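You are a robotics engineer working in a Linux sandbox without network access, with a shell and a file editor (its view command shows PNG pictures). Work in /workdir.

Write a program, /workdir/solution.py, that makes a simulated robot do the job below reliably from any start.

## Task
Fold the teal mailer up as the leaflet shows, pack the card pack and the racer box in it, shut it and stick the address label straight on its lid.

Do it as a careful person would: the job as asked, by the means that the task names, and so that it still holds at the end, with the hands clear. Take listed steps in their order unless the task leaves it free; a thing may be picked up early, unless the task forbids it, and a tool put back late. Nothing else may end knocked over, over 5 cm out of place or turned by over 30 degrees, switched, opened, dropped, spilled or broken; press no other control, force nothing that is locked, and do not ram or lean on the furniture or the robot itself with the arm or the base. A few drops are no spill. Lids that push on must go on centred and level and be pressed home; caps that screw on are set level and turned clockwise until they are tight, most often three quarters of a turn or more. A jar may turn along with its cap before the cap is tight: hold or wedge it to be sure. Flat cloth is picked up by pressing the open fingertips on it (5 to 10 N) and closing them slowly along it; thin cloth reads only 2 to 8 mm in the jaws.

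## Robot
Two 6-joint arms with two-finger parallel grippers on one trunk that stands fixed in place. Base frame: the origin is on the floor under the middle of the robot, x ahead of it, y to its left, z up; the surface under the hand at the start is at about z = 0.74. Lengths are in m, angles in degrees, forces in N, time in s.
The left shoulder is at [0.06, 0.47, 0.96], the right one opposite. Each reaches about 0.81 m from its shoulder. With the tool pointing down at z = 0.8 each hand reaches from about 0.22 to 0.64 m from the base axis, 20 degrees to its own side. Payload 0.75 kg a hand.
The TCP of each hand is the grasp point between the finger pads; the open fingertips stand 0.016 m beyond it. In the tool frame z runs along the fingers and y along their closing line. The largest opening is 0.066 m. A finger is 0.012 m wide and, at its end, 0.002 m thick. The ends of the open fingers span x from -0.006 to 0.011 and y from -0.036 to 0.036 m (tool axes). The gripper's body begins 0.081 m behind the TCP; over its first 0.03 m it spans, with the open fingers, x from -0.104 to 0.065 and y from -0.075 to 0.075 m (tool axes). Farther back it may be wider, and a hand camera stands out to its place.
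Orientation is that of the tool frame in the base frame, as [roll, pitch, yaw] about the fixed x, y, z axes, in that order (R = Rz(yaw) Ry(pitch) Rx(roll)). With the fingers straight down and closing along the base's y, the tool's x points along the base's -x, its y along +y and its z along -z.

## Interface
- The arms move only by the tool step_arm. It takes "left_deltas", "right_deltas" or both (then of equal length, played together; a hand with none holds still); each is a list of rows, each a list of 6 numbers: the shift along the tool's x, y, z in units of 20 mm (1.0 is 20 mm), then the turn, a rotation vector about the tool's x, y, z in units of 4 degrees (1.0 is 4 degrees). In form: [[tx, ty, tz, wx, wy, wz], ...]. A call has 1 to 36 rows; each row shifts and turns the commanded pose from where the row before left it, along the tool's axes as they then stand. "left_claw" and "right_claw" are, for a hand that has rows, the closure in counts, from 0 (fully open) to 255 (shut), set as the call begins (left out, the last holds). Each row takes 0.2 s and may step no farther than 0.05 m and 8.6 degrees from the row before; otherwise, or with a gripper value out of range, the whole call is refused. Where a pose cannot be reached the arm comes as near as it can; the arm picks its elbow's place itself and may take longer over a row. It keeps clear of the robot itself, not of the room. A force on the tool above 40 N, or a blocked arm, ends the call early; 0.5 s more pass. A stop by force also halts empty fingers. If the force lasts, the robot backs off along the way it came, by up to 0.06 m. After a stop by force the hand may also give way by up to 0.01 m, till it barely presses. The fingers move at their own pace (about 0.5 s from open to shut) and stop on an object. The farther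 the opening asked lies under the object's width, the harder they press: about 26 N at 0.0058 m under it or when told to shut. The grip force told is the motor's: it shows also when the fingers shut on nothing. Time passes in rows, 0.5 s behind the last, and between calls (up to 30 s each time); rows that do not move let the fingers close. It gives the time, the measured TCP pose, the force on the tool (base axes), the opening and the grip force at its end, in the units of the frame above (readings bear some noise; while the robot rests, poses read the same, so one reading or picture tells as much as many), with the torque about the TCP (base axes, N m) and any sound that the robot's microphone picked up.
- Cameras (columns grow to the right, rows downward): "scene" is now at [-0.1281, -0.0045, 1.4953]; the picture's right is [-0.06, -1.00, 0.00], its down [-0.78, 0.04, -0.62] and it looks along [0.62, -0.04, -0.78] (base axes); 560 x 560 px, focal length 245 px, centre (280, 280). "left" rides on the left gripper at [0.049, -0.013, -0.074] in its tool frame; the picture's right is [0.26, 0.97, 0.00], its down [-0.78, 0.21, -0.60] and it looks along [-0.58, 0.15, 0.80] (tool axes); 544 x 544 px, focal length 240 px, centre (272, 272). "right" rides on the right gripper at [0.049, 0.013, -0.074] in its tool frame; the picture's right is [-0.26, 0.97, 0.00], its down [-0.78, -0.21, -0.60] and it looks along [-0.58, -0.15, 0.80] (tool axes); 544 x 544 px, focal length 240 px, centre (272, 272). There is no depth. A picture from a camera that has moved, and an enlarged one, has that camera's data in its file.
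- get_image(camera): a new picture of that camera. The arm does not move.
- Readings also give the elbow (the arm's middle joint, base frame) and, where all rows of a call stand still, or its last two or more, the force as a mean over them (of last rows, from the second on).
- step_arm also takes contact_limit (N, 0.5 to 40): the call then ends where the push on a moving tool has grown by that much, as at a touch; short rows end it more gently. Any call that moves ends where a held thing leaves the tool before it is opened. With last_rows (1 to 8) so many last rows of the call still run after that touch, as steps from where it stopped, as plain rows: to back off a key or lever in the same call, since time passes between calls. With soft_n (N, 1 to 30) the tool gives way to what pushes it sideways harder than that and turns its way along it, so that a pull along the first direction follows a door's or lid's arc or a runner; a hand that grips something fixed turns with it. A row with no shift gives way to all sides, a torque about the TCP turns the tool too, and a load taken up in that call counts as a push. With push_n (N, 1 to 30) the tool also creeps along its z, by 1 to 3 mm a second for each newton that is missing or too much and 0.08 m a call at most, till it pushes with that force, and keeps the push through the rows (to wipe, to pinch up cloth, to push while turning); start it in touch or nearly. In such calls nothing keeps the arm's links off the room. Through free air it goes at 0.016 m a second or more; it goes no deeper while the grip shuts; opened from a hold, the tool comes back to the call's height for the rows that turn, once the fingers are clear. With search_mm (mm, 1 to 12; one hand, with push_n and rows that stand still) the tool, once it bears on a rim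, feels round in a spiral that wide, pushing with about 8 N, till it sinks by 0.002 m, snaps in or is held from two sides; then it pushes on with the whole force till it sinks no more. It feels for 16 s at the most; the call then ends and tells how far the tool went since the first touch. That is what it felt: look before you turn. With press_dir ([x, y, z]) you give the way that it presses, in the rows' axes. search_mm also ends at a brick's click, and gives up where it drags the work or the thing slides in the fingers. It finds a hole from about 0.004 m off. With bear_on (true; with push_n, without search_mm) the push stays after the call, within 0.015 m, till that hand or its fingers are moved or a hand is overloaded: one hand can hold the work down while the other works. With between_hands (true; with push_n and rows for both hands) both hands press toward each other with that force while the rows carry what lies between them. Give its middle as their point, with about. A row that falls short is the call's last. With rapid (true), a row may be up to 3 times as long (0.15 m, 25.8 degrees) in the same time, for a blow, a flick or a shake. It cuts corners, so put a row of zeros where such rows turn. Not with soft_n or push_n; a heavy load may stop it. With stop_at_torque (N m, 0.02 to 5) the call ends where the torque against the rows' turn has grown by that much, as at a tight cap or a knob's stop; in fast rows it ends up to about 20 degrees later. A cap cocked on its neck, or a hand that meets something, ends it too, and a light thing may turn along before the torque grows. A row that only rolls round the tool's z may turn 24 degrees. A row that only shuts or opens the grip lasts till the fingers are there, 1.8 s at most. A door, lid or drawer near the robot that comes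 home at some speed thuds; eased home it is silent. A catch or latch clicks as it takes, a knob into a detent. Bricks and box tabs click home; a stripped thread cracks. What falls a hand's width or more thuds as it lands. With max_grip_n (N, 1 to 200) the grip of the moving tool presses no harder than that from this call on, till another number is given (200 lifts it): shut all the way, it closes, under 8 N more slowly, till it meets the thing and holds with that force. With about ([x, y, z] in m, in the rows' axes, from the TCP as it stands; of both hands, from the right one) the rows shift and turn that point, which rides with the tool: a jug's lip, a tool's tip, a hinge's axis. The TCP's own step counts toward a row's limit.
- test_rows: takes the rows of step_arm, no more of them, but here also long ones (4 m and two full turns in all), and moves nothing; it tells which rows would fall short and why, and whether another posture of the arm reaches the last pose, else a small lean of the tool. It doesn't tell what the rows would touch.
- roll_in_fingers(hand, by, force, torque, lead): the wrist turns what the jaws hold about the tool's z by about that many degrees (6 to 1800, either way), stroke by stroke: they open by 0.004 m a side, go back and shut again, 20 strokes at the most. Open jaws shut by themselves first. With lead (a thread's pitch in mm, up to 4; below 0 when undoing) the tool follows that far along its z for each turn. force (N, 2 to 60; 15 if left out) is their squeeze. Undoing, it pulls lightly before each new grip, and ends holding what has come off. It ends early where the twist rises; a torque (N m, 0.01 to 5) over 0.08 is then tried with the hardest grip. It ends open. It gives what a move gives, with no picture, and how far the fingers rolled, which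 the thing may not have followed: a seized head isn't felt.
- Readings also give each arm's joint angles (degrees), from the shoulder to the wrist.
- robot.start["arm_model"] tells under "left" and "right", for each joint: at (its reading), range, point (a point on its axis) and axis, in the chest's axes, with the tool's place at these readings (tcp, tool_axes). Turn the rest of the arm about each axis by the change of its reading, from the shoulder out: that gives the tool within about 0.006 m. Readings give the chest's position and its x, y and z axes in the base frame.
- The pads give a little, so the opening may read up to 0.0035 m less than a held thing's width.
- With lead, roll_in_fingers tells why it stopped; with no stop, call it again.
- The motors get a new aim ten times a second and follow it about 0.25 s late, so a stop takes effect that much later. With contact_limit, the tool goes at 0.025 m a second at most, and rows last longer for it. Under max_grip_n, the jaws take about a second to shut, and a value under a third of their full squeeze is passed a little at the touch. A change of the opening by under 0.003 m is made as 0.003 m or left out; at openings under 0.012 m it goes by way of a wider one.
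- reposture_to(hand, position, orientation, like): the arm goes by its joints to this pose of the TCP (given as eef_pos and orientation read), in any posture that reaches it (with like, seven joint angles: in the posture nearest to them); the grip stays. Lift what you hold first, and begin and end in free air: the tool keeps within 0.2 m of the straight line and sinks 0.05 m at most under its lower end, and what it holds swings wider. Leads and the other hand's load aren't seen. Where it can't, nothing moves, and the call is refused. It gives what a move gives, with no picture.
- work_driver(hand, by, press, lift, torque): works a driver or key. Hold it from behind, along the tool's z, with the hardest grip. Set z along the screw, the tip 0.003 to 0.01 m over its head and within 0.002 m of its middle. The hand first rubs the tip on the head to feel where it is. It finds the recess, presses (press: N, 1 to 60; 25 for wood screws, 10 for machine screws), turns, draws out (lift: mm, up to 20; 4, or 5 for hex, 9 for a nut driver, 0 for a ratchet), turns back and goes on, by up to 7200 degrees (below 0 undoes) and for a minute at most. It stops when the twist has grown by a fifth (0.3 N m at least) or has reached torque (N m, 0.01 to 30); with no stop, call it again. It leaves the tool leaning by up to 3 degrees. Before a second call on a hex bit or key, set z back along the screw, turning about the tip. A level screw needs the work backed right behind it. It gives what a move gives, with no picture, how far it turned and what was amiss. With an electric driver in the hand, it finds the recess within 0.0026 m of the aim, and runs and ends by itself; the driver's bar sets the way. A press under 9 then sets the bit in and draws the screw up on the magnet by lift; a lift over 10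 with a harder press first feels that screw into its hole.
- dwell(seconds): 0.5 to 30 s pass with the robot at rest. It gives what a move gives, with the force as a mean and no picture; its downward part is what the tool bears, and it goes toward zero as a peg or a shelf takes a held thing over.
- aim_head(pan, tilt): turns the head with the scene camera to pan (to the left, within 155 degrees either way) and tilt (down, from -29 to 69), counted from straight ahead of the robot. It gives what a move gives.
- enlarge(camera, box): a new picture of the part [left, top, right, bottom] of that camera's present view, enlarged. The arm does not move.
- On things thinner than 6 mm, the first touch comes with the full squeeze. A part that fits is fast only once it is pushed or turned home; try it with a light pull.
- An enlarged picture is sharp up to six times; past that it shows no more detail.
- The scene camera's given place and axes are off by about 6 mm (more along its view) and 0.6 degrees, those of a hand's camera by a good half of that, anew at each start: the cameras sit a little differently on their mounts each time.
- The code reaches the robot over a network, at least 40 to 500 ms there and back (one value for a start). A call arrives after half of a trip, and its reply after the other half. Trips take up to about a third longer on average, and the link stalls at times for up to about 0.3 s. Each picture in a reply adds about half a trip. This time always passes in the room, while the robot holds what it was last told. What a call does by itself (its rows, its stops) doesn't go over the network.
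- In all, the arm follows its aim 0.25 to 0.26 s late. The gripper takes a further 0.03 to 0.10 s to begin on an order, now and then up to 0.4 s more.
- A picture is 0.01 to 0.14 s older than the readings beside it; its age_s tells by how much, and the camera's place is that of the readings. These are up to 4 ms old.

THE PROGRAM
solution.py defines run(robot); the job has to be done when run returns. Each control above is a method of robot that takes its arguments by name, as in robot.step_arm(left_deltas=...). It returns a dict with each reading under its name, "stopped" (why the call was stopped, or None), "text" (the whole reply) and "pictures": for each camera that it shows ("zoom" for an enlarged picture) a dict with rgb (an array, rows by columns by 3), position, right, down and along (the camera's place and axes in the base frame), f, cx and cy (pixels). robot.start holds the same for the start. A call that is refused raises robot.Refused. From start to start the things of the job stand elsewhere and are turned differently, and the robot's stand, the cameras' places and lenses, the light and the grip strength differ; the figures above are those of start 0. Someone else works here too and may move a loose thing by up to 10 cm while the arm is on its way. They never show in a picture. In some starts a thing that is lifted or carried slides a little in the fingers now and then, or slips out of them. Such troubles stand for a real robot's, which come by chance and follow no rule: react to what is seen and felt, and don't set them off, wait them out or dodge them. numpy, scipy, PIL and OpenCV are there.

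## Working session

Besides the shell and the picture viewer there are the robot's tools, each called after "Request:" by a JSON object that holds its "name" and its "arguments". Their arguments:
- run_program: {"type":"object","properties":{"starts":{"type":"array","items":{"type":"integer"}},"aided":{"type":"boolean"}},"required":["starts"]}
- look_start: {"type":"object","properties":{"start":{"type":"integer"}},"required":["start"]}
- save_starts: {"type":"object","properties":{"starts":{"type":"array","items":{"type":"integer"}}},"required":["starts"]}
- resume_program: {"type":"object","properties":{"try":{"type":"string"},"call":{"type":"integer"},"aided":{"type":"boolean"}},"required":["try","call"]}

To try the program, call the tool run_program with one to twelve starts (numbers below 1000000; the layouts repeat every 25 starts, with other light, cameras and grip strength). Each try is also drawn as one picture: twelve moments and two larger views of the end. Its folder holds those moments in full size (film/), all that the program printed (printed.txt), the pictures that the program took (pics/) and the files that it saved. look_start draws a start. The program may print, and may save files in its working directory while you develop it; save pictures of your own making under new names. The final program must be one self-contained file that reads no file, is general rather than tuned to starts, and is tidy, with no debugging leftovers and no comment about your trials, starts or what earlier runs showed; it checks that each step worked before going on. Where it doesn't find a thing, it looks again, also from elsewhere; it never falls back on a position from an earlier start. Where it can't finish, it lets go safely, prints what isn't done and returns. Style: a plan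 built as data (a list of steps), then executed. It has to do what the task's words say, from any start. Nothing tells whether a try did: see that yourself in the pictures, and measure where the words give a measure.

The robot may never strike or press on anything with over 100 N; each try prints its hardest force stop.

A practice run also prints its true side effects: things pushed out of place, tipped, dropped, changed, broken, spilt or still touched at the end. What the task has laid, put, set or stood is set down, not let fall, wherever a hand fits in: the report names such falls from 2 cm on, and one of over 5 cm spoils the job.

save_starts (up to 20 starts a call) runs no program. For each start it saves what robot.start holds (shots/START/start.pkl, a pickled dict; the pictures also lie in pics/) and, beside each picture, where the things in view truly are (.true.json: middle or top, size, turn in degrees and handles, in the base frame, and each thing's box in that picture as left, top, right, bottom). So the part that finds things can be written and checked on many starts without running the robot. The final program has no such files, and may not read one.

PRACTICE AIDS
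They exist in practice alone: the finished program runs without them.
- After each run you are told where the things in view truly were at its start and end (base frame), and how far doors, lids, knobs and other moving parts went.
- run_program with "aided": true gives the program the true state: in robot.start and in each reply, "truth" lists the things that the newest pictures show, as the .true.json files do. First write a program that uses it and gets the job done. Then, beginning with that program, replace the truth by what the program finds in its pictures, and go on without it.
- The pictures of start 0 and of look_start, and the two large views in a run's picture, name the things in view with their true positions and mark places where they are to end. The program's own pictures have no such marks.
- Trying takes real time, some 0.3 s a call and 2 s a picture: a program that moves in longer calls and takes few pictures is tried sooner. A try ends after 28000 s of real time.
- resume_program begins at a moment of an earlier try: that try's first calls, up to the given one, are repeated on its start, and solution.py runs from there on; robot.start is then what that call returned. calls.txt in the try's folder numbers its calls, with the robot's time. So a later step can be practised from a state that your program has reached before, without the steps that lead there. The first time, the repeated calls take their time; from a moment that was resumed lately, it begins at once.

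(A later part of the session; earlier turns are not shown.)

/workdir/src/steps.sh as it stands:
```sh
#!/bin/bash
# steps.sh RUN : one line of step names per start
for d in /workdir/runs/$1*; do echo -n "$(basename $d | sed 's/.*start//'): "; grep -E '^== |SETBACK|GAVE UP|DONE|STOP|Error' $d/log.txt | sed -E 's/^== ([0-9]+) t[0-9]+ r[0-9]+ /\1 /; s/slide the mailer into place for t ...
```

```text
truly, parts that move: teal mailer right outer wall turns from 90 (shut) to 0 (open) degrees: -0 at the start, -0 to 90.4 on the way, 89.6 at the end; teal mailer right front ear turns from 90 (shut) to 0 (open) degrees: -0 at the start, -39.6 to 146.6 on the way, 89.5 at the end; teal mailer right wall top turns from 90 (shut) to 0 (open) degrees: 0 at the start, 0 to 99.7 on the way, 91 at the end; teal mailer right inner wall turns from 90 (shut) to 0 (open) degrees: 0 at the start, 0 to 109.3 on the way, 88.4 at the end; teal mailer right back ear turns from 90 (shut) to 0 (open) degrees: 0 at the start, -53.4 to 150 on the way, 89.6 at the end; teal mailer front wall turns from 90 (shut) to 0 (open) degrees: 0 at the start, -0.8 to 151.2 on the way, 89.4 at the end; teal mailer back wall turns from 90 (shut) to 0 (open) degrees: -0 at the start, -0 to 154.6 on the way, 90.9 at the end; teal mailer left back ear turns from 90 (shut) to 0 (open) degrees: 0 at the start, -47.6 to 152.9 on the way, 89.5 at the end

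start 90: the program ran to its end; ended at 1659 s after 889 calls; force stops 0; side effects: none; picture: runs/106_start90/film.png
truly, at the start (base frame, m): teal mailer middle [0.389, -0.105, 0.741], turned -114.0 degrees; card pack middle [0.36, 0.288, 0.758], turned 24.0 degrees; teal mailer inside top [0.393, -0.107, 0.743], turned -114.0 degrees; racer box middle [0.313, 0.409, 0.76], turned 17.0 degrees; address label middle [0.246, -0.421, 0.815], turned -83.0 degrees; teal mailer left front ear middle [0.356, 0.035, 0.741], turned to -0.0 degrees (shut 90.0, open 0.0); teal mailer right outer wall middle [0.339, -0.221, 0.741], turned to -0.0 degrees (shut 90.0, open 0.0); teal mailer right back ear middle [0.423, -0.246, 0.741], turned to 0.0 degrees (shut 90.0, open 0.0); teal mailer right wall top middle [0.324, -0.253, 0.741], turned to 0.0 degrees (shut 90.0, open 0.0); teal mailer back wall middle [0.471, -0.141, 0.741], turned to -0.0 degrees (shut 90.0, open 0.0); teal mailer left wall top middle [0.455, 0.043, 0.741], turned to 0.0 degrees (shut 90.0, open 0.0); teal mailer right front ear middle [0.263, -0.175, 0.741], turned to -0.0 degrees (shut 90.0, open 0.0); teal mailer left inner wall middle [0.469, 0.075, 0.741], turned to 0.0 degrees (shut 90.0, open 0.0); teal mailer right inner wall middle [0.31, -0.286, 0.741], turned to 0.0 degrees (shut 90.0, open 0.0); teal mailer left outer wall middle [0.44, 0.01, 0.741], turned to -0.0 degrees (shut 90.0, open 0.0); teal mailer front wall middle [0.308, -0.07, 0.741], turned to 0.0 degrees (shut 90.0, open 0.0)
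truly, at the end (base frame, m): address label middle [0.39, -0.006, 0.806], turned -92.0 degrees; order board middle [0.335, 0.353, 0.744], turned 21.0 degrees; label feeder middle [0.287, -0.415, 0.777], turned -83.0 degrees; teal mailer left wall top middle [0.393, 0.101, 0.807], turned to 88.5 degrees (shut 90.0, open 0.0); teal mailer right wall top middle [0.387, -0.079, 0.806], turned to 93.9 degrees (shut 90.0, open 0.0); teal mailer left outer wall middle [0.393, 0.104, 0.774], turned to 89.6 degrees (shut 90.0, open 0.0); teal mailer left lid wing middle [0.394, 0.093, 0.78], turned to 89.1 degrees (shut 90.0, open 0.0); teal mailer left inner wall middle [0.393, 0.097, 0.775], turned to 90.8 degrees (shut 90.0, open 0.0); teal mailer right outer wall middle [0.387, -0.083, 0.774], turned to 89.6 degrees (shut 90.0, open 0.0); teal mailer right lid wing middle [0.389, -0.072, 0.78], turned to 88.9 degrees (shut 90.0, open 0.0); teal mailer right inner wall middle [0.387, -0.076, 0.774], turned to 85.6 degrees (shut 90.0, open 0.0); teal mailer lid middle [0.391, 0.011, 0.804], turned to 91.5 degrees (shut 90.0, open 0.0); teal mailer front wall middle [0.333, 0.013, 0.774], turned to 89.4 degrees (shut 90.0, open 0.0); teal mailer tuck flap middle [0.336, 0.013, 0.773], turned to 88.1 degrees (shut 90.0, open 0.0); teal mailer back wall middle [0.446, 0.009, 0.774], turned to 90.9 degrees (shut 90.0, open 0.0); yellow towel middle [0.704, 0.425, 0.763], its own corners [[0.606, 0.378, 0.743], [0.731, 0.407, 0.743], [0.774, 0.511, 0.743], [0.566, 0.435, 0.743]], 26% lying open
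truly, parts that move: teal mailer left front ear turns from 90 (shut) to 0 (open) degrees: -0 at the start, -41.3 to 147.6 on the way, 89.5 at the end; teal mailer right outer wall turns from 90 (shut) to 0 (open) degrees: -0 at the start, -0 to 90.4 on the way, 89.6 at the end; teal mailer right back ear turns from 90 (shut) to 0 (open) degrees: 0 at the start, -52.3 to 149.8 on the way, 89.5 at the end; teal mailer right wall top turns from 90 (shut) to 0 (open) degrees: 0 at the start, -0.1 to 99.7 on the way, 93.9 at the end; teal mailer back wall turns from 90 (shut) to 0 (open) degrees: -0 at the start, -0.4 to 154.3 on the way, 90.9 at the end; teal mailer left wall top turns from 90 (shut) to 0 (open) degrees: 0 at the start, 0 to 99.6 on the way, 88.5 at the end; teal mailer right front ear turns from 90 (shut) to 0 (open) degrees: -0 at the start, -39.6 to 151.5 on the way, 89.5 at the end; teal mailer left inner wall turns from 90 (shut) to 0 (open) degrees: 0 at the start, 0 to 107.4 on the way, 90.8 at the end
pack the racer box: a move was stopped: stopped in row 5 (left hand): the held thing left the tool; the commanded pose is now the measured one

start 91: the program ran to its end; ended at 359 s after 150 calls; force stops 0; side effects: none; picture: runs/106_start91/film.png
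truly, at the start (base frame, m): teal mailer middle [0.322, -0.116, 0.742], turned -136.0 degrees; card pack middle [0.28, 0.29, 0.758], turned -21.0 degrees; teal mailer inside top [0.325, -0.119, 0.743], turned -136.0 degrees; racer box middle [0.333, 0.409, 0.76], turned -28.0 degrees; address label middle [0.277, -0.432, 0.815], turned -63.0 degrees; teal mailer back wall middle [0.383, -0.181, 0.742], turned to -0.0 degrees (shut 90.0, open 0.0); teal mailer front wall middle [0.261, -0.052, 0.742], turned to -0.0 degrees (shut 90.0, open 0.0); teal mailer right outer wall middle [0.231, -0.203, 0.742], turned to -0.0 degrees (shut 90.0, open 0.0); teal mailer left front ear middle [0.345, 0.027, 0.742], turned to -0.0 degrees (shut 90.0, open 0.0); teal mailer right back ear middle [0.299, -0.259, 0.742], turned to -0.0 degrees (shut 90.0, open 0.0); teal mailer right front ear middle [0.178, -0.132, 0.742], turned to -0.0 degrees (shut 90.0, open 0.0); teal mailer right wall top middle [0.205, -0.228, 0.742], turned to 0.0 degrees (shut 90.0, open 0.0); teal mailer left outer wall middle [0.413, -0.029, 0.742], turned to -0.0 degrees (shut 90.0, open 0.0); teal mailer left back ear middle [0.466, -0.1, 0.742], turned to -0.0 degrees (shut 90.0, open 0.0); teal mailer lid middle [0.444, -0.244, 0.742], turned to 0.0 degrees (shut 90.0, open 0.0); teal mailer right inner wall middle [0.179, -0.252, 0.742], turned to 0.0 degrees (shut 90.0, open 0.0)
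truly, at the end (base frame, m): teal mailer middle [0.322, -0.116, 0.742], turned -136.0 degrees; card pack middle [0.28, 0.29, 0.758], turned -21.0 degrees; teal mailer inside top [0.325, -0.119, 0.743], turned -136.0 degrees; racer box middle [0.333, 0.409, 0.76], turned -28.0 degrees; address label middle [0.277, -0.432, 0.815], turned -63.0 degrees; teal mailer right lid wing middle [0.367, -0.317, 0.742], turned to -0.0 degrees (shut 90.0, open 0.0); label feeder middle [0.314, -0.413, 0.777], turned -63.0 degrees; order board middle [0.309, 0.354, 0.744], turned -24.0 degrees; teal mailer right back ear middle [0.299, -0.259, 0.742], turned to -0.0 degrees (shut 90.0, open 0.0); teal mailer lid middle [0.444, -0.244, 0.742], turned to 0.0 degrees (shut 90.0, open 0.0); teal mailer back wall middle [0.383, -0.181, 0.742], turned to -0.0 degrees (shut 90.0, open 0.0); teal mailer tuck flap middle [0.502, -0.304, 0.741], turned to 0.0 degrees (shut 90.0, open 0.0); teal mailer right outer wall middle [0.231, -0.203, 0.742], turned to -0.0 degrees (shut 90.0, open 0.0); teal mailer right wall top middle [0.205, -0.228, 0.742], turned to 0.0 degrees (shut 90.0, open 0.0); teal mailer left lid wing middle [0.521, -0.171, 0.742], turned to -0.0 degrees (shut 90.0, open 0.0); teal mailer right inner wall middle [0.179, -0.252, 0.742], turned to 0.0 degrees (shut 90.0, open 0.0)
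truly, parts that move: teal mailer back wall turns from 90 (shut) to 0 (open) degrees: -0 at the start, -0 to -0 on the way, -0 at the end; teal mailer front wall turns from 90 (shut) to 0 (open) degrees: -0 at the start, -0 to -0 on the way, -0 at the end; teal mailer right outer wall turns from 90 (shut) to 0 (open) degrees: -0 at the start, -0 to -0 on the way, -0 at the end; teal mailer left front ear turns from 90 (shut) to 0 (open) degrees: -0 at the start, -0 to -0 on the way, -0 at the end; teal mailer right back ear turns from 90 (shut) to 0 (open) degrees: -0 at the start, -0 to -0 on the way, -0 at the end; teal mailer right front ear turns from 90 (shut) to 0 (open) degrees: -0 at the start, -0 to -0 on the way, -0 at the end; teal mailer right wall top turns from 90 (shut) to 0 (open) degrees: 0 at the start, 0 to 0 on the way, 0 at the end; teal mailer left outer wall turns from 90 (shut) to 0 (open) degrees: -0 at the start, -0 to -0 on the way, -0 at the end
measure the right arm: the right camera has seen too little of the mailer
measure the right arm: the right camera has seen too little of the mailer
measure the right arm: the right camera has seen too little of the mailer
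measure the right arm: the right camera has seen too little of the mailer

start 92: the program ran to its end; ended at 1640 s after 806 calls; force stops 0; side effects: none; picture: runs/106_start92/film.png
truly, at the start (base frame, m): teal mailer middle [0.25, 0.082, 0.741], turned -91.0 degrees; card pack middle [0.273, 0.397, 0.758], turned -9.0 degrees; teal mailer inside top [0.254, 0.082, 0.743], turned -91.0 degrees; racer box middle [0.3, 0.524, 0.76], turned -16.0 degrees; address label middle [0.268, -0.334, 0.815], turned -91.0 degrees; teal mailer right back ear middle [0.336, -0.033, 0.741], turned to 0.0 degrees (shut 90.0, open 0.0); teal mailer right outer wall middle [0.248, -0.044, 0.741], turned to -0.0 degrees (shut 90.0, open 0.0); teal mailer back wall middle [0.339, 0.082, 0.741], turned to -0.0 degrees (shut 90.0, open 0.0); teal mailer right wall top middle [0.248, -0.079, 0.741], turned to 0.0 degrees (shut 90.0, open 0.0); teal mailer right inner wall middle [0.248, -0.115, 0.741], turned to 0.0 degrees (shut 90.0, open 0.0); teal mailer right lid wing middle [0.425, -0.025, 0.741], turned to 0.0 degrees (shut 90.0, open 0.0); teal mailer right front ear middle [0.161, -0.032, 0.741], turned to -0.0 degrees (shut 90.0, open 0.0); teal mailer lid middle [0.426, 0.081, 0.741], turned to -0.0 degrees (shut 90.0, open 0.0); teal mailer front wall middle [0.161, 0.083, 0.741], turned to 0.0 degrees (shut 90.0, open 0.0); teal mailer left back ear middle [0.339, 0.197, 0.741], turned to 0.0 degrees (shut 90.0, open 0.0); teal mailer left inner wall middle [0.252, 0.28, 0.741], turned to 0.0 degrees (shut 90.0, open 0.0)
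truly, at the end (base frame, m): teal mailer middle [0.4, 0.022, 0.741], turned -90.0 degrees; address label middle [0.4, 0.007, 0.806], turned -90.0 degrees; label feeder middle [0.309, -0.335, 0.777], turned -91.0 degrees; teal mailer left wall top middle [0.4, 0.113, 0.806], turned to 93.2 degrees (shut 90.0, open 0.0); teal mailer left outer wall middle [0.4, 0.116, 0.774], turned to 89.6 degrees (shut 90.0, open 0.0); teal mailer left lid wing middle [0.401, 0.105, 0.78], turned to 89.3 degrees (shut 90.0, open 0.0); teal mailer left inner wall middle [0.4, 0.109, 0.774], turned to 86.2 degrees (shut 90.0, open 0.0); teal mailer right wall top middle [0.4, -0.068, 0.806], turned to 93.7 degrees (shut 90.0, open 0.0); order board middle [0.288, 0.465, 0.744], turned -12.0 degrees; teal mailer right outer wall middle [0.4, -0.071, 0.774], turned to 89.6 degrees (shut 90.0, open 0.0); teal mailer right lid wing middle [0.401, -0.06, 0.78], turned to 90.0 degrees (shut 90.0, open 0.0); teal mailer right inner wall middle [0.4, -0.064, 0.774], turned to 85.7 degrees (shut 90.0, open 0.0); teal mailer lid middle [0.4, 0.022, 0.804], turned to 91.5 degrees (shut 90.0, open 0.0); teal mailer front wall middle [0.343, 0.022, 0.774], turned to 89.4 degrees (shut 90.0, open 0.0); teal mailer tuck flap middle [0.346, 0.022, 0.773], turned to 88.1 degrees (shut 90.0, open 0.0); teal mailer back wall middle [0.456, 0.022, 0.774], turned to 90.9 degrees (shut 90.0, open 0.0)
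truly, parts that move: teal mailer right back ear turns from 90 (shut) to 0 (open) degrees: 0 at the start, -48.5 to 146.7 on the way, 89.5 at the end; teal mailer right outer wall turns from 90 (shut) to 0 (open) degrees: -0 at the start, -0 to 90.4 on the way, 89.6 at the end; teal mailer back wall turns from 90 (shut) to 0 (open) degrees: -0 at the start, -0 to 153.2 on the way, 90.9 at the end; teal mailer right wall top turns from 90 (shut) to 0 (open) degrees: 0 at the start, 0 to 99.6 on the way, 93.7 at the end; teal mailer right inner wall turns from 90 (shut) to 0 (open) degrees: 0 at the start, 0 to 109.3 on the way, 85.7 at the end; teal mailer right lid wing turns from 90 (shut) to 0 (open) degrees: 0 at the start, -0.2 to 157.4 on the way, 90 at the end; teal mailer right front ear turns from 90 (shut) to 0 (open) degrees: -0 at the start, -40.5 to 138.3 on the way, 89.5 at the end; teal mailer lid turns from 90 (shut) to 0 (open) degrees: -0 at the start, -2.2 to 91.5 on the way, 91.5 at the end

start 93: the program ran to its end; ended at 1766 s after 886 calls; force stops 0; side effects: none; picture: runs/106_start93/film.png
truly, at the start (base frame, m): teal mailer middle [0.293, -0.013, 0.741], turned -59.0 degrees; card pack middle [0.299, 0.4, 0.758], turned -132.0 degrees; teal mailer inside top [0.296, -0.011, 0.743], turned -59.0 degrees; racer box middle [0.39, 0.308, 0.76], turned -139.0 degrees; address label middle [0.298, -0.421, 0.815], turned -87.0 degrees; order board middle [0.348, 0.351, 0.744], turned -135.0 degrees; teal mailer right outer wall middle [0.357, -0.122, 0.741], turned to -0.0 degrees (shut 90.0, open 0.0); teal mailer right front ear middle [0.276, -0.157, 0.741], turned to -0.0 degrees (shut 90.0, open 0.0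); teal mailer right wall top middle [0.375, -0.153, 0.741], turned to 0.0 degrees (shut 90.0, open 0.0); teal mailer right inner wall middle [0.393, -0.183, 0.741], turned to 0.0 degrees (shut 90.0, open 0.0); teal mailer left lid wing middle [0.391, 0.168, 0.741], turned to 0.0 degrees (shut 90.0, open 0.0); teal mailer right back ear middle [0.427, -0.068, 0.741], turned to 0.0 degrees (shut 90.0, open 0.0); teal mailer front wall middle [0.216, -0.059, 0.741], turned to 0.0 degrees (shut 90.0, open 0.0); teal mailer back wall middle [0.369, 0.032, 0.741], turned to -0.0 degrees (shut 90.0, open 0.0); teal mailer tuck flap middle [0.517, 0.119, 0.741], turned to -0.0 degrees (shut 90.0, open 0.0); teal mailer left back ear middle [0.31, 0.13, 0.741], turned to 0.0 degrees (shut 90.0, open 0.0)
truly, at the end (base frame, m): address label middle [0.397, 0.003, 0.806], turned -93.0 degrees; order board middle [0.353, 0.359, 0.744], turned -131.0 degrees; label feeder middle [0.34, -0.419, 0.777], turned -87.0 degrees; teal mailer left wall top middle [0.398, 0.108, 0.807], turned to 88.4 degrees (shut 90.0, open 0.0); teal mailer left outer wall middle [0.398, 0.111, 0.774], turned to 89.6 degrees (shut 90.0, open 0.0); teal mailer left lid wing middle [0.399, 0.1, 0.78], turned to 89.1 degrees (shut 90.0, open 0.0); teal mailer left inner wall middle [0.398, 0.104, 0.775], turned to 91.0 degrees (shut 90.0, open 0.0); teal mailer right wall top middle [0.391, -0.073, 0.807], turned to 89.5 degrees (shut 90.0, open 0.0); teal mailer right outer wall middle [0.391, -0.076, 0.774], turned to 89.6 degrees (shut 90.0, open 0.0); teal mailer right lid wing middle [0.392, -0.065, 0.78], turned to 89.4 degrees (shut 90.0, open 0.0); teal mailer right inner wall middle [0.391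, -0.069, 0.775], turned to 89.9 degrees (shut 90.0, open 0.0); teal mailer lid middle [0.395, 0.018, 0.804], turned to 91.5 degrees (shut 90.0, open 0.0); teal mailer front wall middle [0.338, 0.02, 0.774], turned to 89.4 degrees (shut 90.0, open 0.0); teal mailer tuck flap middle [0.341, 0.02, 0.773], turned to 88.1 degrees (shut 90.0, open 0.0); teal mailer back wall middle [0.45, 0.015, 0.774], turned to 90.9 degrees (shut 90.0, open 0.0); yellow towel middle [0.654, 0.475, 0.763], its own corners [[0.556, 0.428, 0.743], [0.681, 0.457, 0.743], [0.724, 0.561, 0.743], [0.516, 0.485, 0.743]], 26% lying open
truly, parts that move: teal mailer right outer wall turns from 90 (shut) to 0 (open) degrees: -0 at the start, -0 to 90.4 on the way, 89.6 at the end; teal mailer right front ear turns from 90 (shut) to 0 (open) degrees: -0 at the start, -35.4 to 148.5 on the way, 89.5 at the end; teal mailer right wall top turns from 90 (shut) to 0 (open) degrees: 0 at the start, 0 to 99.7 on the way, 89.5 at the end; teal mailer right inner wall turns from 90 (shut) to 0 (open) degrees: 0 at the start, 0 to 108.1 on the way, 89.9 at the end; teal mailer left lid wing turns from 90 (shut) to 0 (open) degrees: 0 at the start, 0 to 156 on the way, 89.1 at the end; teal mailer right back ear turns from 90 (shut) to 0 (open) degrees: 0 at the start, -52.2 to 152.3 on the way, 90.1 at the end; teal mailer front wall turns from 90 (shut) to 0 (open) degrees: 0 at the start, -0.7 to 150.2 on the way, 89.4 at the end; teal mailer back wall turns from 90 (shut) to 0 (open) degrees: -0 at the start, -0.1 to 154.2 on the way, 90.9 at the end

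start 94: the program ran to its end; ended at 1988 s after 919 calls; force stops 0; side effects: none; picture: runs/106_start94/film.png
truly, at the start (base frame, m): teal mailer middle [0.38, -0.087, 0.741], turned -150.0 degrees; card pack middle [0.326, 0.238, 0.758], turned 2.0 degrees; teal mailer inside top [0.382, -0.09, 0.743], turned -150.0 degrees; racer box middle [0.329, 0.368, 0.76], turned -5.0 degrees; address label middle [0.321, -0.386, 0.815], turned -105.0 degrees; teal mailer back wall middle [0.424, -0.164, 0.741], turned to -0.0 degrees (shut 90.0, open 0.0); teal mailer right back ear middle [0.323, -0.22, 0.741], turned to 0.0 degrees (shut 90.0, open 0.0); teal mailer lid middle [0.467, -0.24, 0.741], turned to -0.0 degrees (shut 90.0, open 0.0); teal mailer right outer wall middle [0.27, -0.149, 0.741], turned to -0.0 degrees (shut 90.0, open 0.0); teal mailer right lid wing middle [0.375, -0.293, 0.741], turned to 0.0 degrees (shut 90.0, open 0.0); teal mailer right wall top middle [0.239, -0.167, 0.741], turned to 0.0 degrees (shut 90.0, open 0.0); teal mailer left back ear middle [0.523, -0.106, 0.741], turned to 0.0 degrees (shut 90.0, open 0.0); teal mailer right inner wall middle [0.209, -0.185, 0.741], turned to 0.0 degrees (shut 90.0, open 0.0); teal mailer front wall middle [0.336, -0.01, 0.741], turned to 0.0 degrees (shut 90.0, open 0.0); label feeder middle [0.361, -0.397, 0.777], turned -105.0 degrees; teal mailer right front ear middle [0.236, -0.068, 0.741], turned to -0.0 degrees (shut 90.0, open 0.0)
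truly, at the end (base frame, m): address label middle [0.396, -0.006, 0.806], turned -91.0 degrees; label feeder middle [0.361, -0.397, 0.777], turned -105.0 degrees; order board middle [0.328, 0.311, 0.744], turned 0.0 degrees; teal mailer left wall top middle [0.398, 0.101, 0.806], turned to 91.0 degrees (shut 90.0, open 0.0); teal mailer left outer wall middle [0.398, 0.105, 0.774], turned to 89.6 degrees (shut 90.0, open 0.0); teal mailer left lid wing middle [0.399, 0.093, 0.78], turned to 89.5 degrees (shut 90.0, open 0.0); teal mailer left inner wall middle [0.398, 0.097, 0.774], turned to 88.3 degrees (shut 90.0, open 0.0); teal mailer right wall top middle [0.393, -0.079, 0.807], turned to 88.8 degrees (shut 90.0, open 0.0); teal mailer right outer wall middle [0.393, -0.082, 0.774], turned to 89.6 degrees (shut 90.0, open 0.0); teal mailer right lid wing middle [0.395, -0.071, 0.78], turned to 89.2 degrees (shut 90.0, open 0.0); teal mailer right inner wall middle [0.393, -0.075, 0.775], turned to 90.6 degrees (shut 90.0, open 0.0); teal mailer lid middle [0.396, 0.011, 0.804], turned to 91.5 degrees (shut 90.0, open 0.0); teal mailer front wall middle [0.339, 0.012, 0.774], turned to 89.4 degrees (shut 90.0, open 0.0); teal mailer tuck flap middle [0.342, 0.012, 0.773], turned to 88.1 degrees (shut 90.0, open 0.0); teal mailer back wall middle [0.451, 0.01, 0.774], turned to 90.9 degrees (shut 90.0, open 0.0); yellow towel middle [0.654, 0.425, 0.763], its own corners [[0.556, 0.378, 0.743], [0.681, 0.407, 0.743], [0.724, 0.511, 0.743], [0.516, 0.435, 0.743]], 26% lying open
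truly, parts that move: teal mailer back wall turns from 90 (shut) to 0 (open) degrees: -0 at the start, -0.3 to 154.3 on the way, 90.9 at the end; teal mailer right back ear turns from 90 (shut) to 0 (open) degrees: 0 at the start, -52.3 to 150.7 on the way, 90.1 at the end; teal mailer lid turns from 90 (shut) to 0 (open) degrees: -0 at the start, -2.3 to 91.5 on the way, 91.5 at the end; teal mailer right outer wall turns from 90 (shut) to 0 (open) degrees: -0 at the start, -0 to 90.4 on the way, 89.6 at the end; teal mailer right lid wing turns from 90 (shut) to 0 (open) degrees: 0 at the start, 0 to 155.9 on the way, 89.2 at the end; teal mailer right wall top turns from 90 (shut) to 0 (open) degrees: 0 at the start, 0 to 99.7 on the way, 88.8 at the end; teal mailer left back ear turns from 90 (shut) to 0 (open) degrees: 0 at the start, -47.5 to 150.4 on the way, 89.5 at the end; teal mailer right inner wall turns from 90 (shut) to 0 (open) degrees: 0 at the start, -0.1 to 106.4 on the way, 90.6 at the end

start 95: the program ran to its end; ended at 1476 s after 785 calls; force stops 0; side effects: none; picture: runs/106_start95/film.png
truly, at the start (base frame, m): teal mailer middle [0.28, 0.095, 0.741], turned -105.0 degrees; card pack middle [0.282, 0.557, 0.758], turned -173.0 degrees; teal mailer inside top [0.284, 0.094, 0.743], turned -105.0 degrees; racer box middle [0.292, 0.427, 0.76], turned -180.0 degrees; address label middle [0.258, -0.311, 0.815], turned -124.0 degrees; teal mailer back wall middle [0.366, 0.071, 0.741], turned to -0.0 degrees (shut 90.0, open 0.0); teal mailer right outer wall middle [0.247, -0.027, 0.741], turned to -0.0 degrees (shut 90.0, open 0.0); teal mailer front wall middle [0.194, 0.118, 0.741], turned to 0.0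 degrees (shut 90.0, open 0.0); teal mailer right back ear middle [0.334, -0.04, 0.741], turned to 0.0 degrees (shut 90.0, open 0.0); teal mailer right wall top middle [0.237, -0.061, 0.741], turned to 0.0 degrees (shut 90.0, open 0.0); teal mailer right front ear middle [0.165, 0.007, 0.741], turned to -0.0 degrees (shut 90.0, open 0.0); teal mailer right inner wall middle [0.228, -0.095, 0.741], turned to 0.0 degrees (shut 90.0, open 0.0); teal mailer left outer wall middle [0.313, 0.216, 0.741], turned to -0.0 degrees (shut 90.0, open 0.0); teal mailer lid middle [0.45, 0.048, 0.741], turned to -0.0 degrees (shut 90.0, open 0.0); teal mailer left back ear middle [0.395, 0.182, 0.741], turned to 0.0 degrees (shut 90.0, open 0.0); teal mailer right lid wing middle [0.422, -0.054, 0.741], turned to 0.0 degrees (shut 90.0, open 0.0)
truly, at the end (base frame, m): teal mailer middle [0.433, -0.113, 0.741], turned -95.0 degrees; card pack middle [0.422, -0.134, 0.752], turned 85.0 degrees; racer box middle [0.43, -0.077, 0.754], turned -9.0 degrees; address label middle [0.44, -0.128, 0.816], turned 85.0 degrees; teal mailer right wall top middle [0.426, -0.203, 0.806], turned to 93.0 degrees (shut 90.0, open 0.0); label feeder middle [0.292, -0.334, 0.777], turned -123.0 degrees; teal mailer right lid wing middle [0.426, -0.195, 0.791], turned to 89.5 degrees (shut 90.0, open 0.0); teal mailer right outer wall middle [0.426, -0.206, 0.774], turned to 89.6 degrees (shut 90.0, open 0.0); teal mailer right inner wall middle [0.426, -0.199, 0.774], turned to 86.3 degrees (shut 90.0, open 0.0); teal mailer lid middle [0.437, -0.113, 0.815], turned to 82.0 degrees (shut 90.0, open 0.0); teal mailer tuck flap middle [0.381, -0.109, 0.795], turned to 95.9 degrees (shut 90.0, open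 0.0); teal mailer front wall middle [0.377, -0.108, 0.774], turned to 89.4 degrees (shut 90.0, open 0.0); teal mailer back wall middle [0.49, -0.117, 0.774], turned to 88.9 degrees (shut 90.0, open 0.0); order board middle [0.287, 0.487, 0.744], turned -176.0 degrees; teal mailer left wall top middle [0.441, -0.023, 0.807], turned to 82.0 degrees (shut 90.0, open 0.0); teal mailer left lid wing middle [0.44, -0.031, 0.792], turned to 88.9 degrees (shut 90.0, open 0.0)
truly, parts that move: teal mailer back wall turns from 90 (shut) to 0 (open) degrees: -0 at the start, -0 to 152.6 on the way, 88.9 at the end; teal mailer right outer wall turns from 90 (shut) to 0 (open) degrees: -0 at the start, -0 to 90.4 on the way, 89.6 at the end; teal mailer front wall turns from 90 (shut) to 0 (open) degrees: 0 at the start, -0.3 to 151.1 on the way, 89.4 at the end; teal mailer right back ear turns from 90 (shut) to 0 (open) degrees: 0 at the start, -46.4 to 150.8 on the way, 89.5 at the end; teal mailer right wall top turns from 90 (shut) to 0 (open) degrees: 0 at the start, -0.2 to 99.5 on the way, 93 at the end; teal mailer right front ear turns from 90 (shut) to 0 (open) degrees: -0 at the start, -39.4 to 148.5 on the way, 89.5 at the end; teal mailer right inner wall turns from 90 (shut) to 0 (open) degrees: 0 at the start, 0 to 108.8 on the way, 86.3 at the end; teal mailer left outer wall turns from 90 (shut) to 0 (open) degrees: -0 at the start, -0 to 90.4 on the way, 89.6 at the end
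press the lid home: the lid does not give
press the lid home: the lid does not give
press the lid home: the lid does not give
press the lid home: the lid does not give

start 96: the program ran to its end; ended at 1754 s after 850 calls; force stops 0; side effects: order cards was dropped, not set down; card pack was let fall 7 cm into its place; picture: runs/106_start96/film.png
truly, at the start (base frame, m): teal mailer middle [0.283, -0.042, 0.741], turned -72.0 degrees; card pack middle [0.407, 0.3, 0.758], turned 107.0 degrees; teal mailer inside top [0.286, -0.041, 0.743], turned -72.0 degrees; racer box middle [0.281, 0.268, 0.76], turned 100.0 degrees; address label middle [0.36, -0.429, 0.815], turned -128.0 degrees; teal mailer left back ear middle [0.331, 0.094, 0.741], turned to 0.0 degrees (shut 90.0, open 0.0); teal mailer right inner wall middle [0.343, -0.23, 0.741], turned to 0.0 degrees (shut 90.0, open 0.0); teal mailer right wall top middle [0.332, -0.196, 0.741], turned to 0.0 degrees (shut 90.0, open 0.0); teal mailer right back ear middle [0.401, -0.125, 0.741], turned to 0.0 degrees (shut 90.0, open 0.0); teal mailer left lid wing middle [0.418, 0.113, 0.741], turned to 0.0 degrees (shut 90.0, open 0.0); teal mailer right outer wall middle [0.321, -0.162, 0.741], turned to -0.0 degrees (shut 90.0, open 0.0); teal mailer left wall top middle [0.233, 0.112, 0.741], turned to 0.0 degrees (shut 90.0, open 0.0); teal mailer left outer wall middle [0.244, 0.078, 0.741], turned to -0.0 degrees (shut 90.0, open 0.0); teal mailer left inner wall middle [0.222, 0.145, 0.741], turned to 0.0 degrees (shut 90.0, open 0.0); teal mailer right lid wing middle [0.483, -0.089, 0.741], turned to 0.0 degrees (shut 90.0, open 0.0); teal mailer back wall middle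 [0.367, -0.015, 0.741], turned to -0.0 degrees (shut 90.0, open 0.0)
truly, at the end (base frame, m): address label middle [0.411, -0.009, 0.806], turned -93.0 degrees; order board middle [0.339, 0.283, 0.744], turned 104.0 degrees; label feeder middle [0.393, -0.454, 0.777], turned -128.0 degrees; teal mailer left wall top middle [0.413, 0.099, 0.807], turned to 83.3 degrees (shut 90.0, open 0.0); teal mailer left outer wall middle [0.413, 0.102, 0.774], turned to 89.6 degrees (shut 90.0, open 0.0); teal mailer right wall top middle [0.405, -0.082, 0.807], turned to 87.5 degrees (shut 90.0, open 0.0); teal mailer left lid wing middle [0.414, 0.091, 0.78], turned to 89.2 degrees (shut 90.0, open 0.0); teal mailer left inner wall middle [0.413, 0.095, 0.775], turned to 96.0 degrees (shut 90.0, open 0.0); teal mailer right outer wall middle [0.405, -0.085, 0.774], turned to 89.6 degrees (shut 90.0, open 0.0); teal mailer right lid wing middle [0.407, -0.074, 0.78], turned to 89.7 degrees (shut 90.0, open 0.0); teal mailer right inner wall middle [0.405, -0.078, 0.775], turned to 91.8 degrees (shut 90.0, open 0.0); teal mailer lid middle [0.41, 0.008, 0.804], turned to 91.5 degrees (shut 90.0, open 0.0); teal mailer front wall middle [0.352, 0.011, 0.774], turned to 89.4 degrees (shut 90.0, open 0.0); teal mailer tuck flap middle [0.355, 0.011, 0.773], turned to 88.1 degrees (shut 90.0, open 0.0); teal mailer back wall middle [0.465, 0.006, 0.774], turned to 90.9 degrees (shut 90.0, open 0.0); yellow towel middle [0.654, 0.475, 0.763], its own corners [[0.556, 0.428, 0.743], [0.681, 0.457, 0.743], [0.724, 0.561, 0.743], [0.516, 0.485, 0.743]], 26% lying open
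truly, parts that move: teal mailer left back ear turns from 90 (shut) to 0 (open) degrees: 0 at the start, -46.3 to 155.3 on the way, 89.5 at the end; teal mailer right inner wall turns from 90 (shut) to 0 (open) degrees: 0 at the start, 0 to 104.7 on the way, 91.8 at the end; teal mailer right wall top turns from 90 (shut) to 0 (open) degrees: 0 at the start, -0.4 to 99.7 on the way, 87.5 at the end; teal mailer right back ear turns from 90 (shut) to 0 (open) degrees: 0 at the start, -50.9 to 150.9 on the way, 89.5 at the end; teal mailer left lid wing turns from 90 (shut) to 0 (open) degrees: 0 at the start, 0 to 156.2 on the way, 89.2 at the end; teal mailer right outer wall turns from 90 (shut) to 0 (open) degrees: -0 at the start, -0 to 90.4 on the way, 89.6 at the end; teal mailer left wall top turns from 90 (shut) to 0 (open) degrees: 0 at the start, 0 to 99.6 on the way, 83.3 at the end; teal mailer left outer wall turns from 90 (shut) to 0 (open) degrees: -0 at the start, -0 to 90.4 on the way, 89.6 at the end
pack the card pack: the left hand cannot reach [395. -35. 840.]
the left hand cannot reach [394. -35. 847.]
the left hand cannot reach [395. -35. 847.]
the left hand cannot reach [400. -30. 847.]

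start 97: the program ran to its end; ended at 1702 s after 933 calls; force stops 0; side effects: none; picture: runs/106_start97/film.png
truly, at the start (base frame, m): teal mailer middle [0.344, -0.056, 0.741], turned -139.0 degrees; card pack middle [0.339, 0.321, 0.758], turned -102.0 degrees; teal mailer inside top [0.347, -0.059, 0.743], turned -139.0 degrees; racer box middle [0.465, 0.287, 0.76], turned -109.0 degrees; address label middle [0.373, -0.387, 0.815], turned -68.0 degrees; teal mailer back wall middle [0.403, -0.123, 0.741], turned to -0.0 degrees (shut 90.0, open 0.0); teal mailer right outer wall middle [0.25, -0.14, 0.742], turned to 0.0 degrees (shut 90.0, open 0.0); teal mailer right back ear middle [0.316, -0.198, 0.741], turned to -0.0 degrees (shut 90.0, open 0.0); teal mailer front wall middle [0.285, 0.01, 0.741], turned to 0.0 degrees (shut 90.0, open 0.0); teal mailer right wall top middle [0.223, -0.163, 0.742], turned to -0.0 degrees (shut 90.0, open 0.0); teal mailer right front ear middle [0.2, -0.067, 0.741], turned to 0.0 degrees (shut 90.0, open 0.0); teal mailer lid middle [0.461, -0.189, 0.741], turned to 0.0 degrees (shut 90.0, open 0.0); teal mailer left back ear middle [0.488, -0.046, 0.741], turned to 0.0 degrees (shut 90.0, open 0.0); teal mailer left outer wall middle [0.439, 0.027, 0.741], turned to 0.0 degrees (shut 90.0, open 0.0); teal mailer right inner wall middle [0.196, -0.187, 0.741], turned to -0.0 degrees (shut 90.0, open 0.0); teal mailer right lid wing middle [0.381, -0.259, 0.741], turned to 0.0 degrees (shut 90.0, open 0.0)
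truly, at the end (base frame, m): address label middle [0.4, -0.006, 0.807], turned -90.0 degrees; label feeder middle [0.411, -0.372, 0.777], turned -68.0 degrees; order board middle [0.407, 0.302, 0.744], turned -105.0 degrees; teal mailer left wall top middle [0.397, 0.103, 0.806], turned to 93.6 degrees (shut 90.0, open 0.0); teal mailer left outer wall middle [0.397, 0.106, 0.774], turned to 89.6 degrees (shut 90.0, open 0.0); teal mailer right wall top middle [0.397, -0.078, 0.807], turned to 90.1 degrees (shut 90.0, open 0.0); teal mailer left lid wing middle [0.399, 0.095, 0.78], turned to 89.2 degrees (shut 90.0, open 0.0); teal mailer left inner wall middle [0.397, 0.099, 0.774], turned to 85.7 degrees (shut 90.0, open 0.0); teal mailer right outer wall middle [0.397, -0.081, 0.774], turned to 89.6 degrees (shut 90.0, open 0.0); teal mailer right lid wing middle [0.398, -0.07, 0.78], turned to 89.3 degrees (shut 90.0, open 0.0); teal mailer right inner wall middle [0.397, -0.074, 0.775], turned to 89.3 degrees (shut 90.0, open 0.0); teal mailer lid middle [0.398, 0.013, 0.804], turned to 91.5 degrees (shut 90.0, open 0.0); teal mailer front wall middle [0.34, 0.013, 0.774], turned to 89.4 degrees (shut 90.0, open 0.0); teal mailer tuck flap middle [0.343, 0.013, 0.773], turned to 88.1 degrees (shut 90.0, open 0.0); teal mailer back wall middle [0.453, 0.012, 0.774], turned to 90.9 degrees (shut 90.0, open 0.0); yellow towel middle [0.704, 0.425, 0.763], its own corners [[0.606, 0.378, 0.743], [0.731, 0.407, 0.743], [0.774, 0.511, 0.743], [0.566, 0.435, 0.743]], 26% lying open
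truly, parts that move: teal mailer back wall turns from 90 (shut) to 0 (open) degrees: -0 at the start, -0.1 to 153.7 on the way, 90.9 at the end; teal mailer right outer wall turns from 90 (shut) to 0 (open) degrees: 0 at the start, -0.1 to 90.4 on the way, 89.6 at the end; teal mailer right back ear turns from 90 (shut) to 0 (open) degrees: -0 at the start, -50.2 to 148.5 on the way, 90 at the end; teal mailer front wall turns from 90 (shut) to 0 (open) degrees: 0 at the start, -1 to 151.6 on the way, 89.4 at the end; teal mailer right wall top turns from 90 (shut) to 0 (open) degrees: -0 at the start, -0 to 99.4 on the way, 90.1 at the end; teal mailer right front ear turns from 90 (shut) to 0 (open) degrees: 0 at the start, -41.4 to 149.6 on the way, 89.5 at the end; teal mailer lid turns from 90 (shut) to 0 (open) degrees: 0 at the start, -2.2 to 91.5 on the way, 91.5 at the end; teal mailer left back ear turns from 90 (shut) to 0 (open) degrees: 0 at the start, -45.4 to 152.4 on the way, 89.5 at the end

start 98: the program ran to its end; ended at 1493 s after 829 calls; force stops 0; side effects: none; picture: runs/106_start98/film.png
truly, at the start (base frame, m): teal mailer middle [0.366, 0.063, 0.741], turned -73.0 degrees; card pack middle [0.359, 0.401, 0.758], turned -81.0 degrees; teal mailer inside top [0.37, 0.064, 0.743], turned -73.0 degrees; racer box middle [0.489, 0.415, 0.76], turned -88.0 degrees; address label middle [0.325, -0.341, 0.815], turned -120.0 degrees; teal mailer front wall middle [0.281, 0.038, 0.741], turned to 0.0 degrees (shut 90.0, open 0.0); teal mailer right front ear middle [0.315, -0.072, 0.741], turned to -0.0 degrees (shut 90.0, open 0.0); teal mailer right outer wall middle [0.402, -0.058, 0.741], turned to -0.0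 degrees (shut 90.0, open 0.0); teal mailer right wall top middle [0.412, -0.092, 0.741], turned to 0.0 degrees (shut 90.0, open 0.0); teal mailer left back ear middle [0.417, 0.198, 0.741], turned to 0.0 degrees (shut 90.0, open 0.0); teal mailer left front ear middle [0.249, 0.148, 0.741], turned to -0.0 degrees (shut 90.0, open 0.0); teal mailer left inner wall middle [0.31, 0.252, 0.741], turned to 0.0 degrees (shut 90.0, open 0.0); teal mailer right inner wall middle [0.423, -0.126, 0.741], turned to 0.0 degrees (shut 90.0, open 0.0); teal mailer left wall top middle [0.32, 0.218, 0.741], turned to 0.0 degrees (shut 90.0, open 0.0); order board middle [0.429, 0.409, 0.744], turned -84.0 degrees; teal mailer left lid wing middle [0.505, 0.215, 0.741], turned to 0.0 degrees (shut 90.0, open 0.0)
truly, at the end (base frame, m): address label middle [0.399, -0.004, 0.806], turned -93.0 degrees; label feeder middle [0.361, -0.361, 0.777], turned -120.0 degrees; teal mailer left wall top middle [0.401, 0.102, 0.807], turned to 88.2 degrees (shut 90.0, open 0.0); order board middle [0.429, 0.409, 0.744], turned -84.0 degrees; teal mailer left outer wall middle [0.401, 0.105, 0.774], turned to 89.6 degrees (shut 90.0, open 0.0); teal mailer right wall top middle [0.394, -0.078, 0.807], turned to 83.4 degrees (shut 90.0, open 0.0); teal mailer left lid wing middle [0.402, 0.094, 0.78], turned to 89.1 degrees (shut 90.0, open 0.0); teal mailer left inner wall middle [0.401, 0.098, 0.775], turned to 91.2 degrees (shut 90.0, open 0.0); teal mailer right outer wall middle [0.394, -0.082, 0.774], turned to 89.6 degrees (shut 90.0, open 0.0); teal mailer right lid wing middle [0.396, -0.071, 0.78], turned to 89.2 degrees (shut 90.0, open 0.0); teal mailer right inner wall middle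 [0.394, -0.075, 0.775], turned to 95.9 degrees (shut 90.0, open 0.0); teal mailer lid middle [0.398, 0.012, 0.804], turned to 91.5 degrees (shut 90.0, open 0.0); teal mailer front wall middle [0.341, 0.014, 0.774], turned to 89.4 degrees (shut 90.0, open 0.0); teal mailer tuck flap middle [0.344, 0.014, 0.773], turned to 88.1 degrees (shut 90.0, open 0.0); teal mailer back wall middle [0.454, 0.01, 0.774], turned to 90.9 degrees (shut 90.0, open 0.0)
truly, parts that move: teal mailer front wall turns from 90 (shut) to 0 (open) degrees: 0 at the start, -0.4 to 151 on the way, 89.4 at the end; teal mailer right front ear turns from 90 (shut) to 0 (open) degrees: -0 at the start, -38.6 to 150.2 on the way, 89.5 at the end; teal mailer right outer wall turns from 90 (shut) to 0 (open) degrees: -0 at the start, -0 to 90.4 on the way, 89.6 at the end; teal mailer right wall top turns from 90 (shut) to 0 (open) degrees: 0 at the start, 0 to 99.6 on the way, 83.4 at the end; teal mailer left back ear turns from 90 (shut) to 0 (open) degrees: 0 at the start, -46.9 to 151.6 on the way, 89.5 at the end; teal mailer left front ear turns from 90 (shut) to 0 (open) degrees: -0 at the start, -41.8 to 150.7 on the way, 89.5 at the end; teal mailer left inner wall turns from 90 (shut) to 0 (open) degrees: 0 at the start, 0 to 109.7 on the way, 91.2 at the end; teal mailer right inner wall turns from 90 (shut) to 0 (open) degrees: 0 at the start, 0 to 109.2 on the way, 95.9 at the end
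```

```bash
cd /workdir/src; cp old/final_a.py ../solution.py; ./steps.sh 106_
```

```text
87: s,79 raise L back ear,107 back wall,s,s,s,166 back wall,s,s,s,238 raise L front ear,266 front wall,s,307 L ears in,331 roll L side,slip,380 press L side,s,407 R ears in,431 roll R side,slip,475 press R side,s,507 pack card pack,540 pack racer box,s,592 tuck flap,617 L wing,650 R wing,681 shut lid,710 take label,730 lay label,757 press lid home,777 press label down,DONE 835 1499.1 2257,

88: s,78 raise L back ear,103 back wall,s,s,150 back wall,s,194 raise L front ear,222 front wall,s,267 L ears in,291 roll L side,slip,340 press L side,s,369 R ears in,393 roll R side,slip,437 press R side,s,470 pack card pack,503 pack racer box,535 tuck flap,560 L wing,593 R wing,624 shut lid,slip,664 take label,682 lay label,712 press lid home,732 press label down,DONE 790 1446.6 2148,

89: s,s,s,s,124 raise L back ear,152 back wall,s,s,s,216 back wall,s,s,278 raise L front ear,303 front wall,s,347 L ears in,371 roll L side,slip,slip,420 press L side,s,453 R ears in,477 roll R side,slip,521 press R side,s,551 pack card pack,585 pack racer box,s,636 tuck flap,660 L wing,693 R wing,726 shut lid,756 take label,774 lay label,807 press lid home,827 press label down,DONE 880 1570.7 2338,

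90: s,s,s,108 raise L back ear,133 back wall,s,s,179 back wall,s,s,s,252 raise L front ear,280 front wall,s,322 L ears in,346 roll L side,slip,395 press L side,s,424 R ears in,447 roll R side,485 press R side,s,517 pack card pack,551 pack racer box,slip,!,580 pack racer box,s,633 tuck flap,656 L wing,689 R wing,722 shut lid,slip,763 take label,783 lay label,809 press lid home,829 press label down,DONE 889 1658.3 2442,

91: 61 measure R arm,!,90 measure R arm,!,119 measure R arm,!,GAVE UP could not measure R arm,

92: s,78 raise L back ear,106 back wall,s,140 back wall,s,184 raise L front ear,212 front wall,s,256 L ears in,278 roll L side,319 roll L side,349 press L side,s,376 R ears in,400 roll R side,slip,slip,444 press R side,s,476 pack card pack,510 pack racer box,545 tuck flap,570 L wing,604 R wing,637 shut lid,slip,676 take label,696 lay label,726 press lid home,743 press label down,DONE 806 1639.0 2377,

93: s,s,93 raise L back ear,121 back wall,s,s,s,s,s,s,229 back wall,s,s,s,304 raise L front ear,332 front wall,s,374 L ears in,397 roll L side,437 press L side,s,465 R ears in,487 roll R side,slip,530 press R side,s,561 pack card pack,593 pack racer box,s,644 tuck flap,668 L wing,702 R wing,736 shut lid,766 take label,784 lay label,814 press lid home,832 press label down,DONE 886 1764.4 2528,

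94: s,s,s,s,s,s,s,168 raise L back ear,194 back wall,s,s,s,255 back wall,s,s,s,327 raise L front ear,351 front wall,s,394 L ears in,416 roll L side,slip,465 press L side,s,494 R ears in,516 roll R side,slip,560 press R side,s,589 pack card pack,621 pack racer box,s,670 tuck flap,695 L wing,725 R wing,758 shut lid,790 take label,809 lay label,839 press lid home,859 press label down,DONE 919 1986.4 2807,

95: s,s,92 raise L back ear,116 back wall,s,149 back wall,s,191 raise L front ear,219 front wall,s,263 L ears in,287 roll L side,330 roll L side,358 press L side,s,386 R ears in,410 roll R side,slip,slip,456 press R side,s,481 pack card pack,515 pack racer box,547 tuck flap,570 L wing,603 R wing,636 shut lid,slip,slip,677 take label,698 lay label,731 press lid home,!,744 press lid home,!,757 press lid home,!,770 press lid home,!,GAVE UP could not press lid home,

96: s,s,93 raise L back ear,121 back wall,s,s,s,186 back wall,s,s,246 raise L front ear,273 front wall,s,317 L ears in,341 roll L side,slip,390 press L side,s,420 R ears in,444 roll R side,slip,487 press R side,s,520 pack card pack,!,546 pack racer box,s,594 tuck flap,619 L wing,652 R wing,683 shut lid,slip,721 take label,739 lay label,771 press lid home,791 press label down,DONE 850 1752.5 2528,

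97: s,s,s,s,s,s,152 raise L back ear,177 back wall,s,s,s,242 back wall,s,s,303 raise L front ear,330 front wall,s,371 L ears in,395 roll L side,438 roll L side,474 press L side,s,506 R ears in,527 roll R side,slip,slip,570 press R side,s,598 pack card pack,631 pack racer box,s,684 tuck flap,709 L wing,742 R wing,772 shut lid,806 take label,824 lay label,857 press lid home,877 press label down,DONE 933 1701.9 2501,

98: s,s,93 raise L back ear,121 back wall,s,s,166 back wall,s,s,s,243 raise L front ear,268 front wall,s,308 L ears in,332 roll L side,slip,381 press L side,s,413 R ears in,437 roll R side,slip,slip,483 press R side,s,515 pack card pack,547 pack racer box,581 tuck flap,606 L wing,640 R wing,672 shut lid,704 take label,723 lay label,753 press lid home,770 press label down,DONE 829 1492.7 2205,
```

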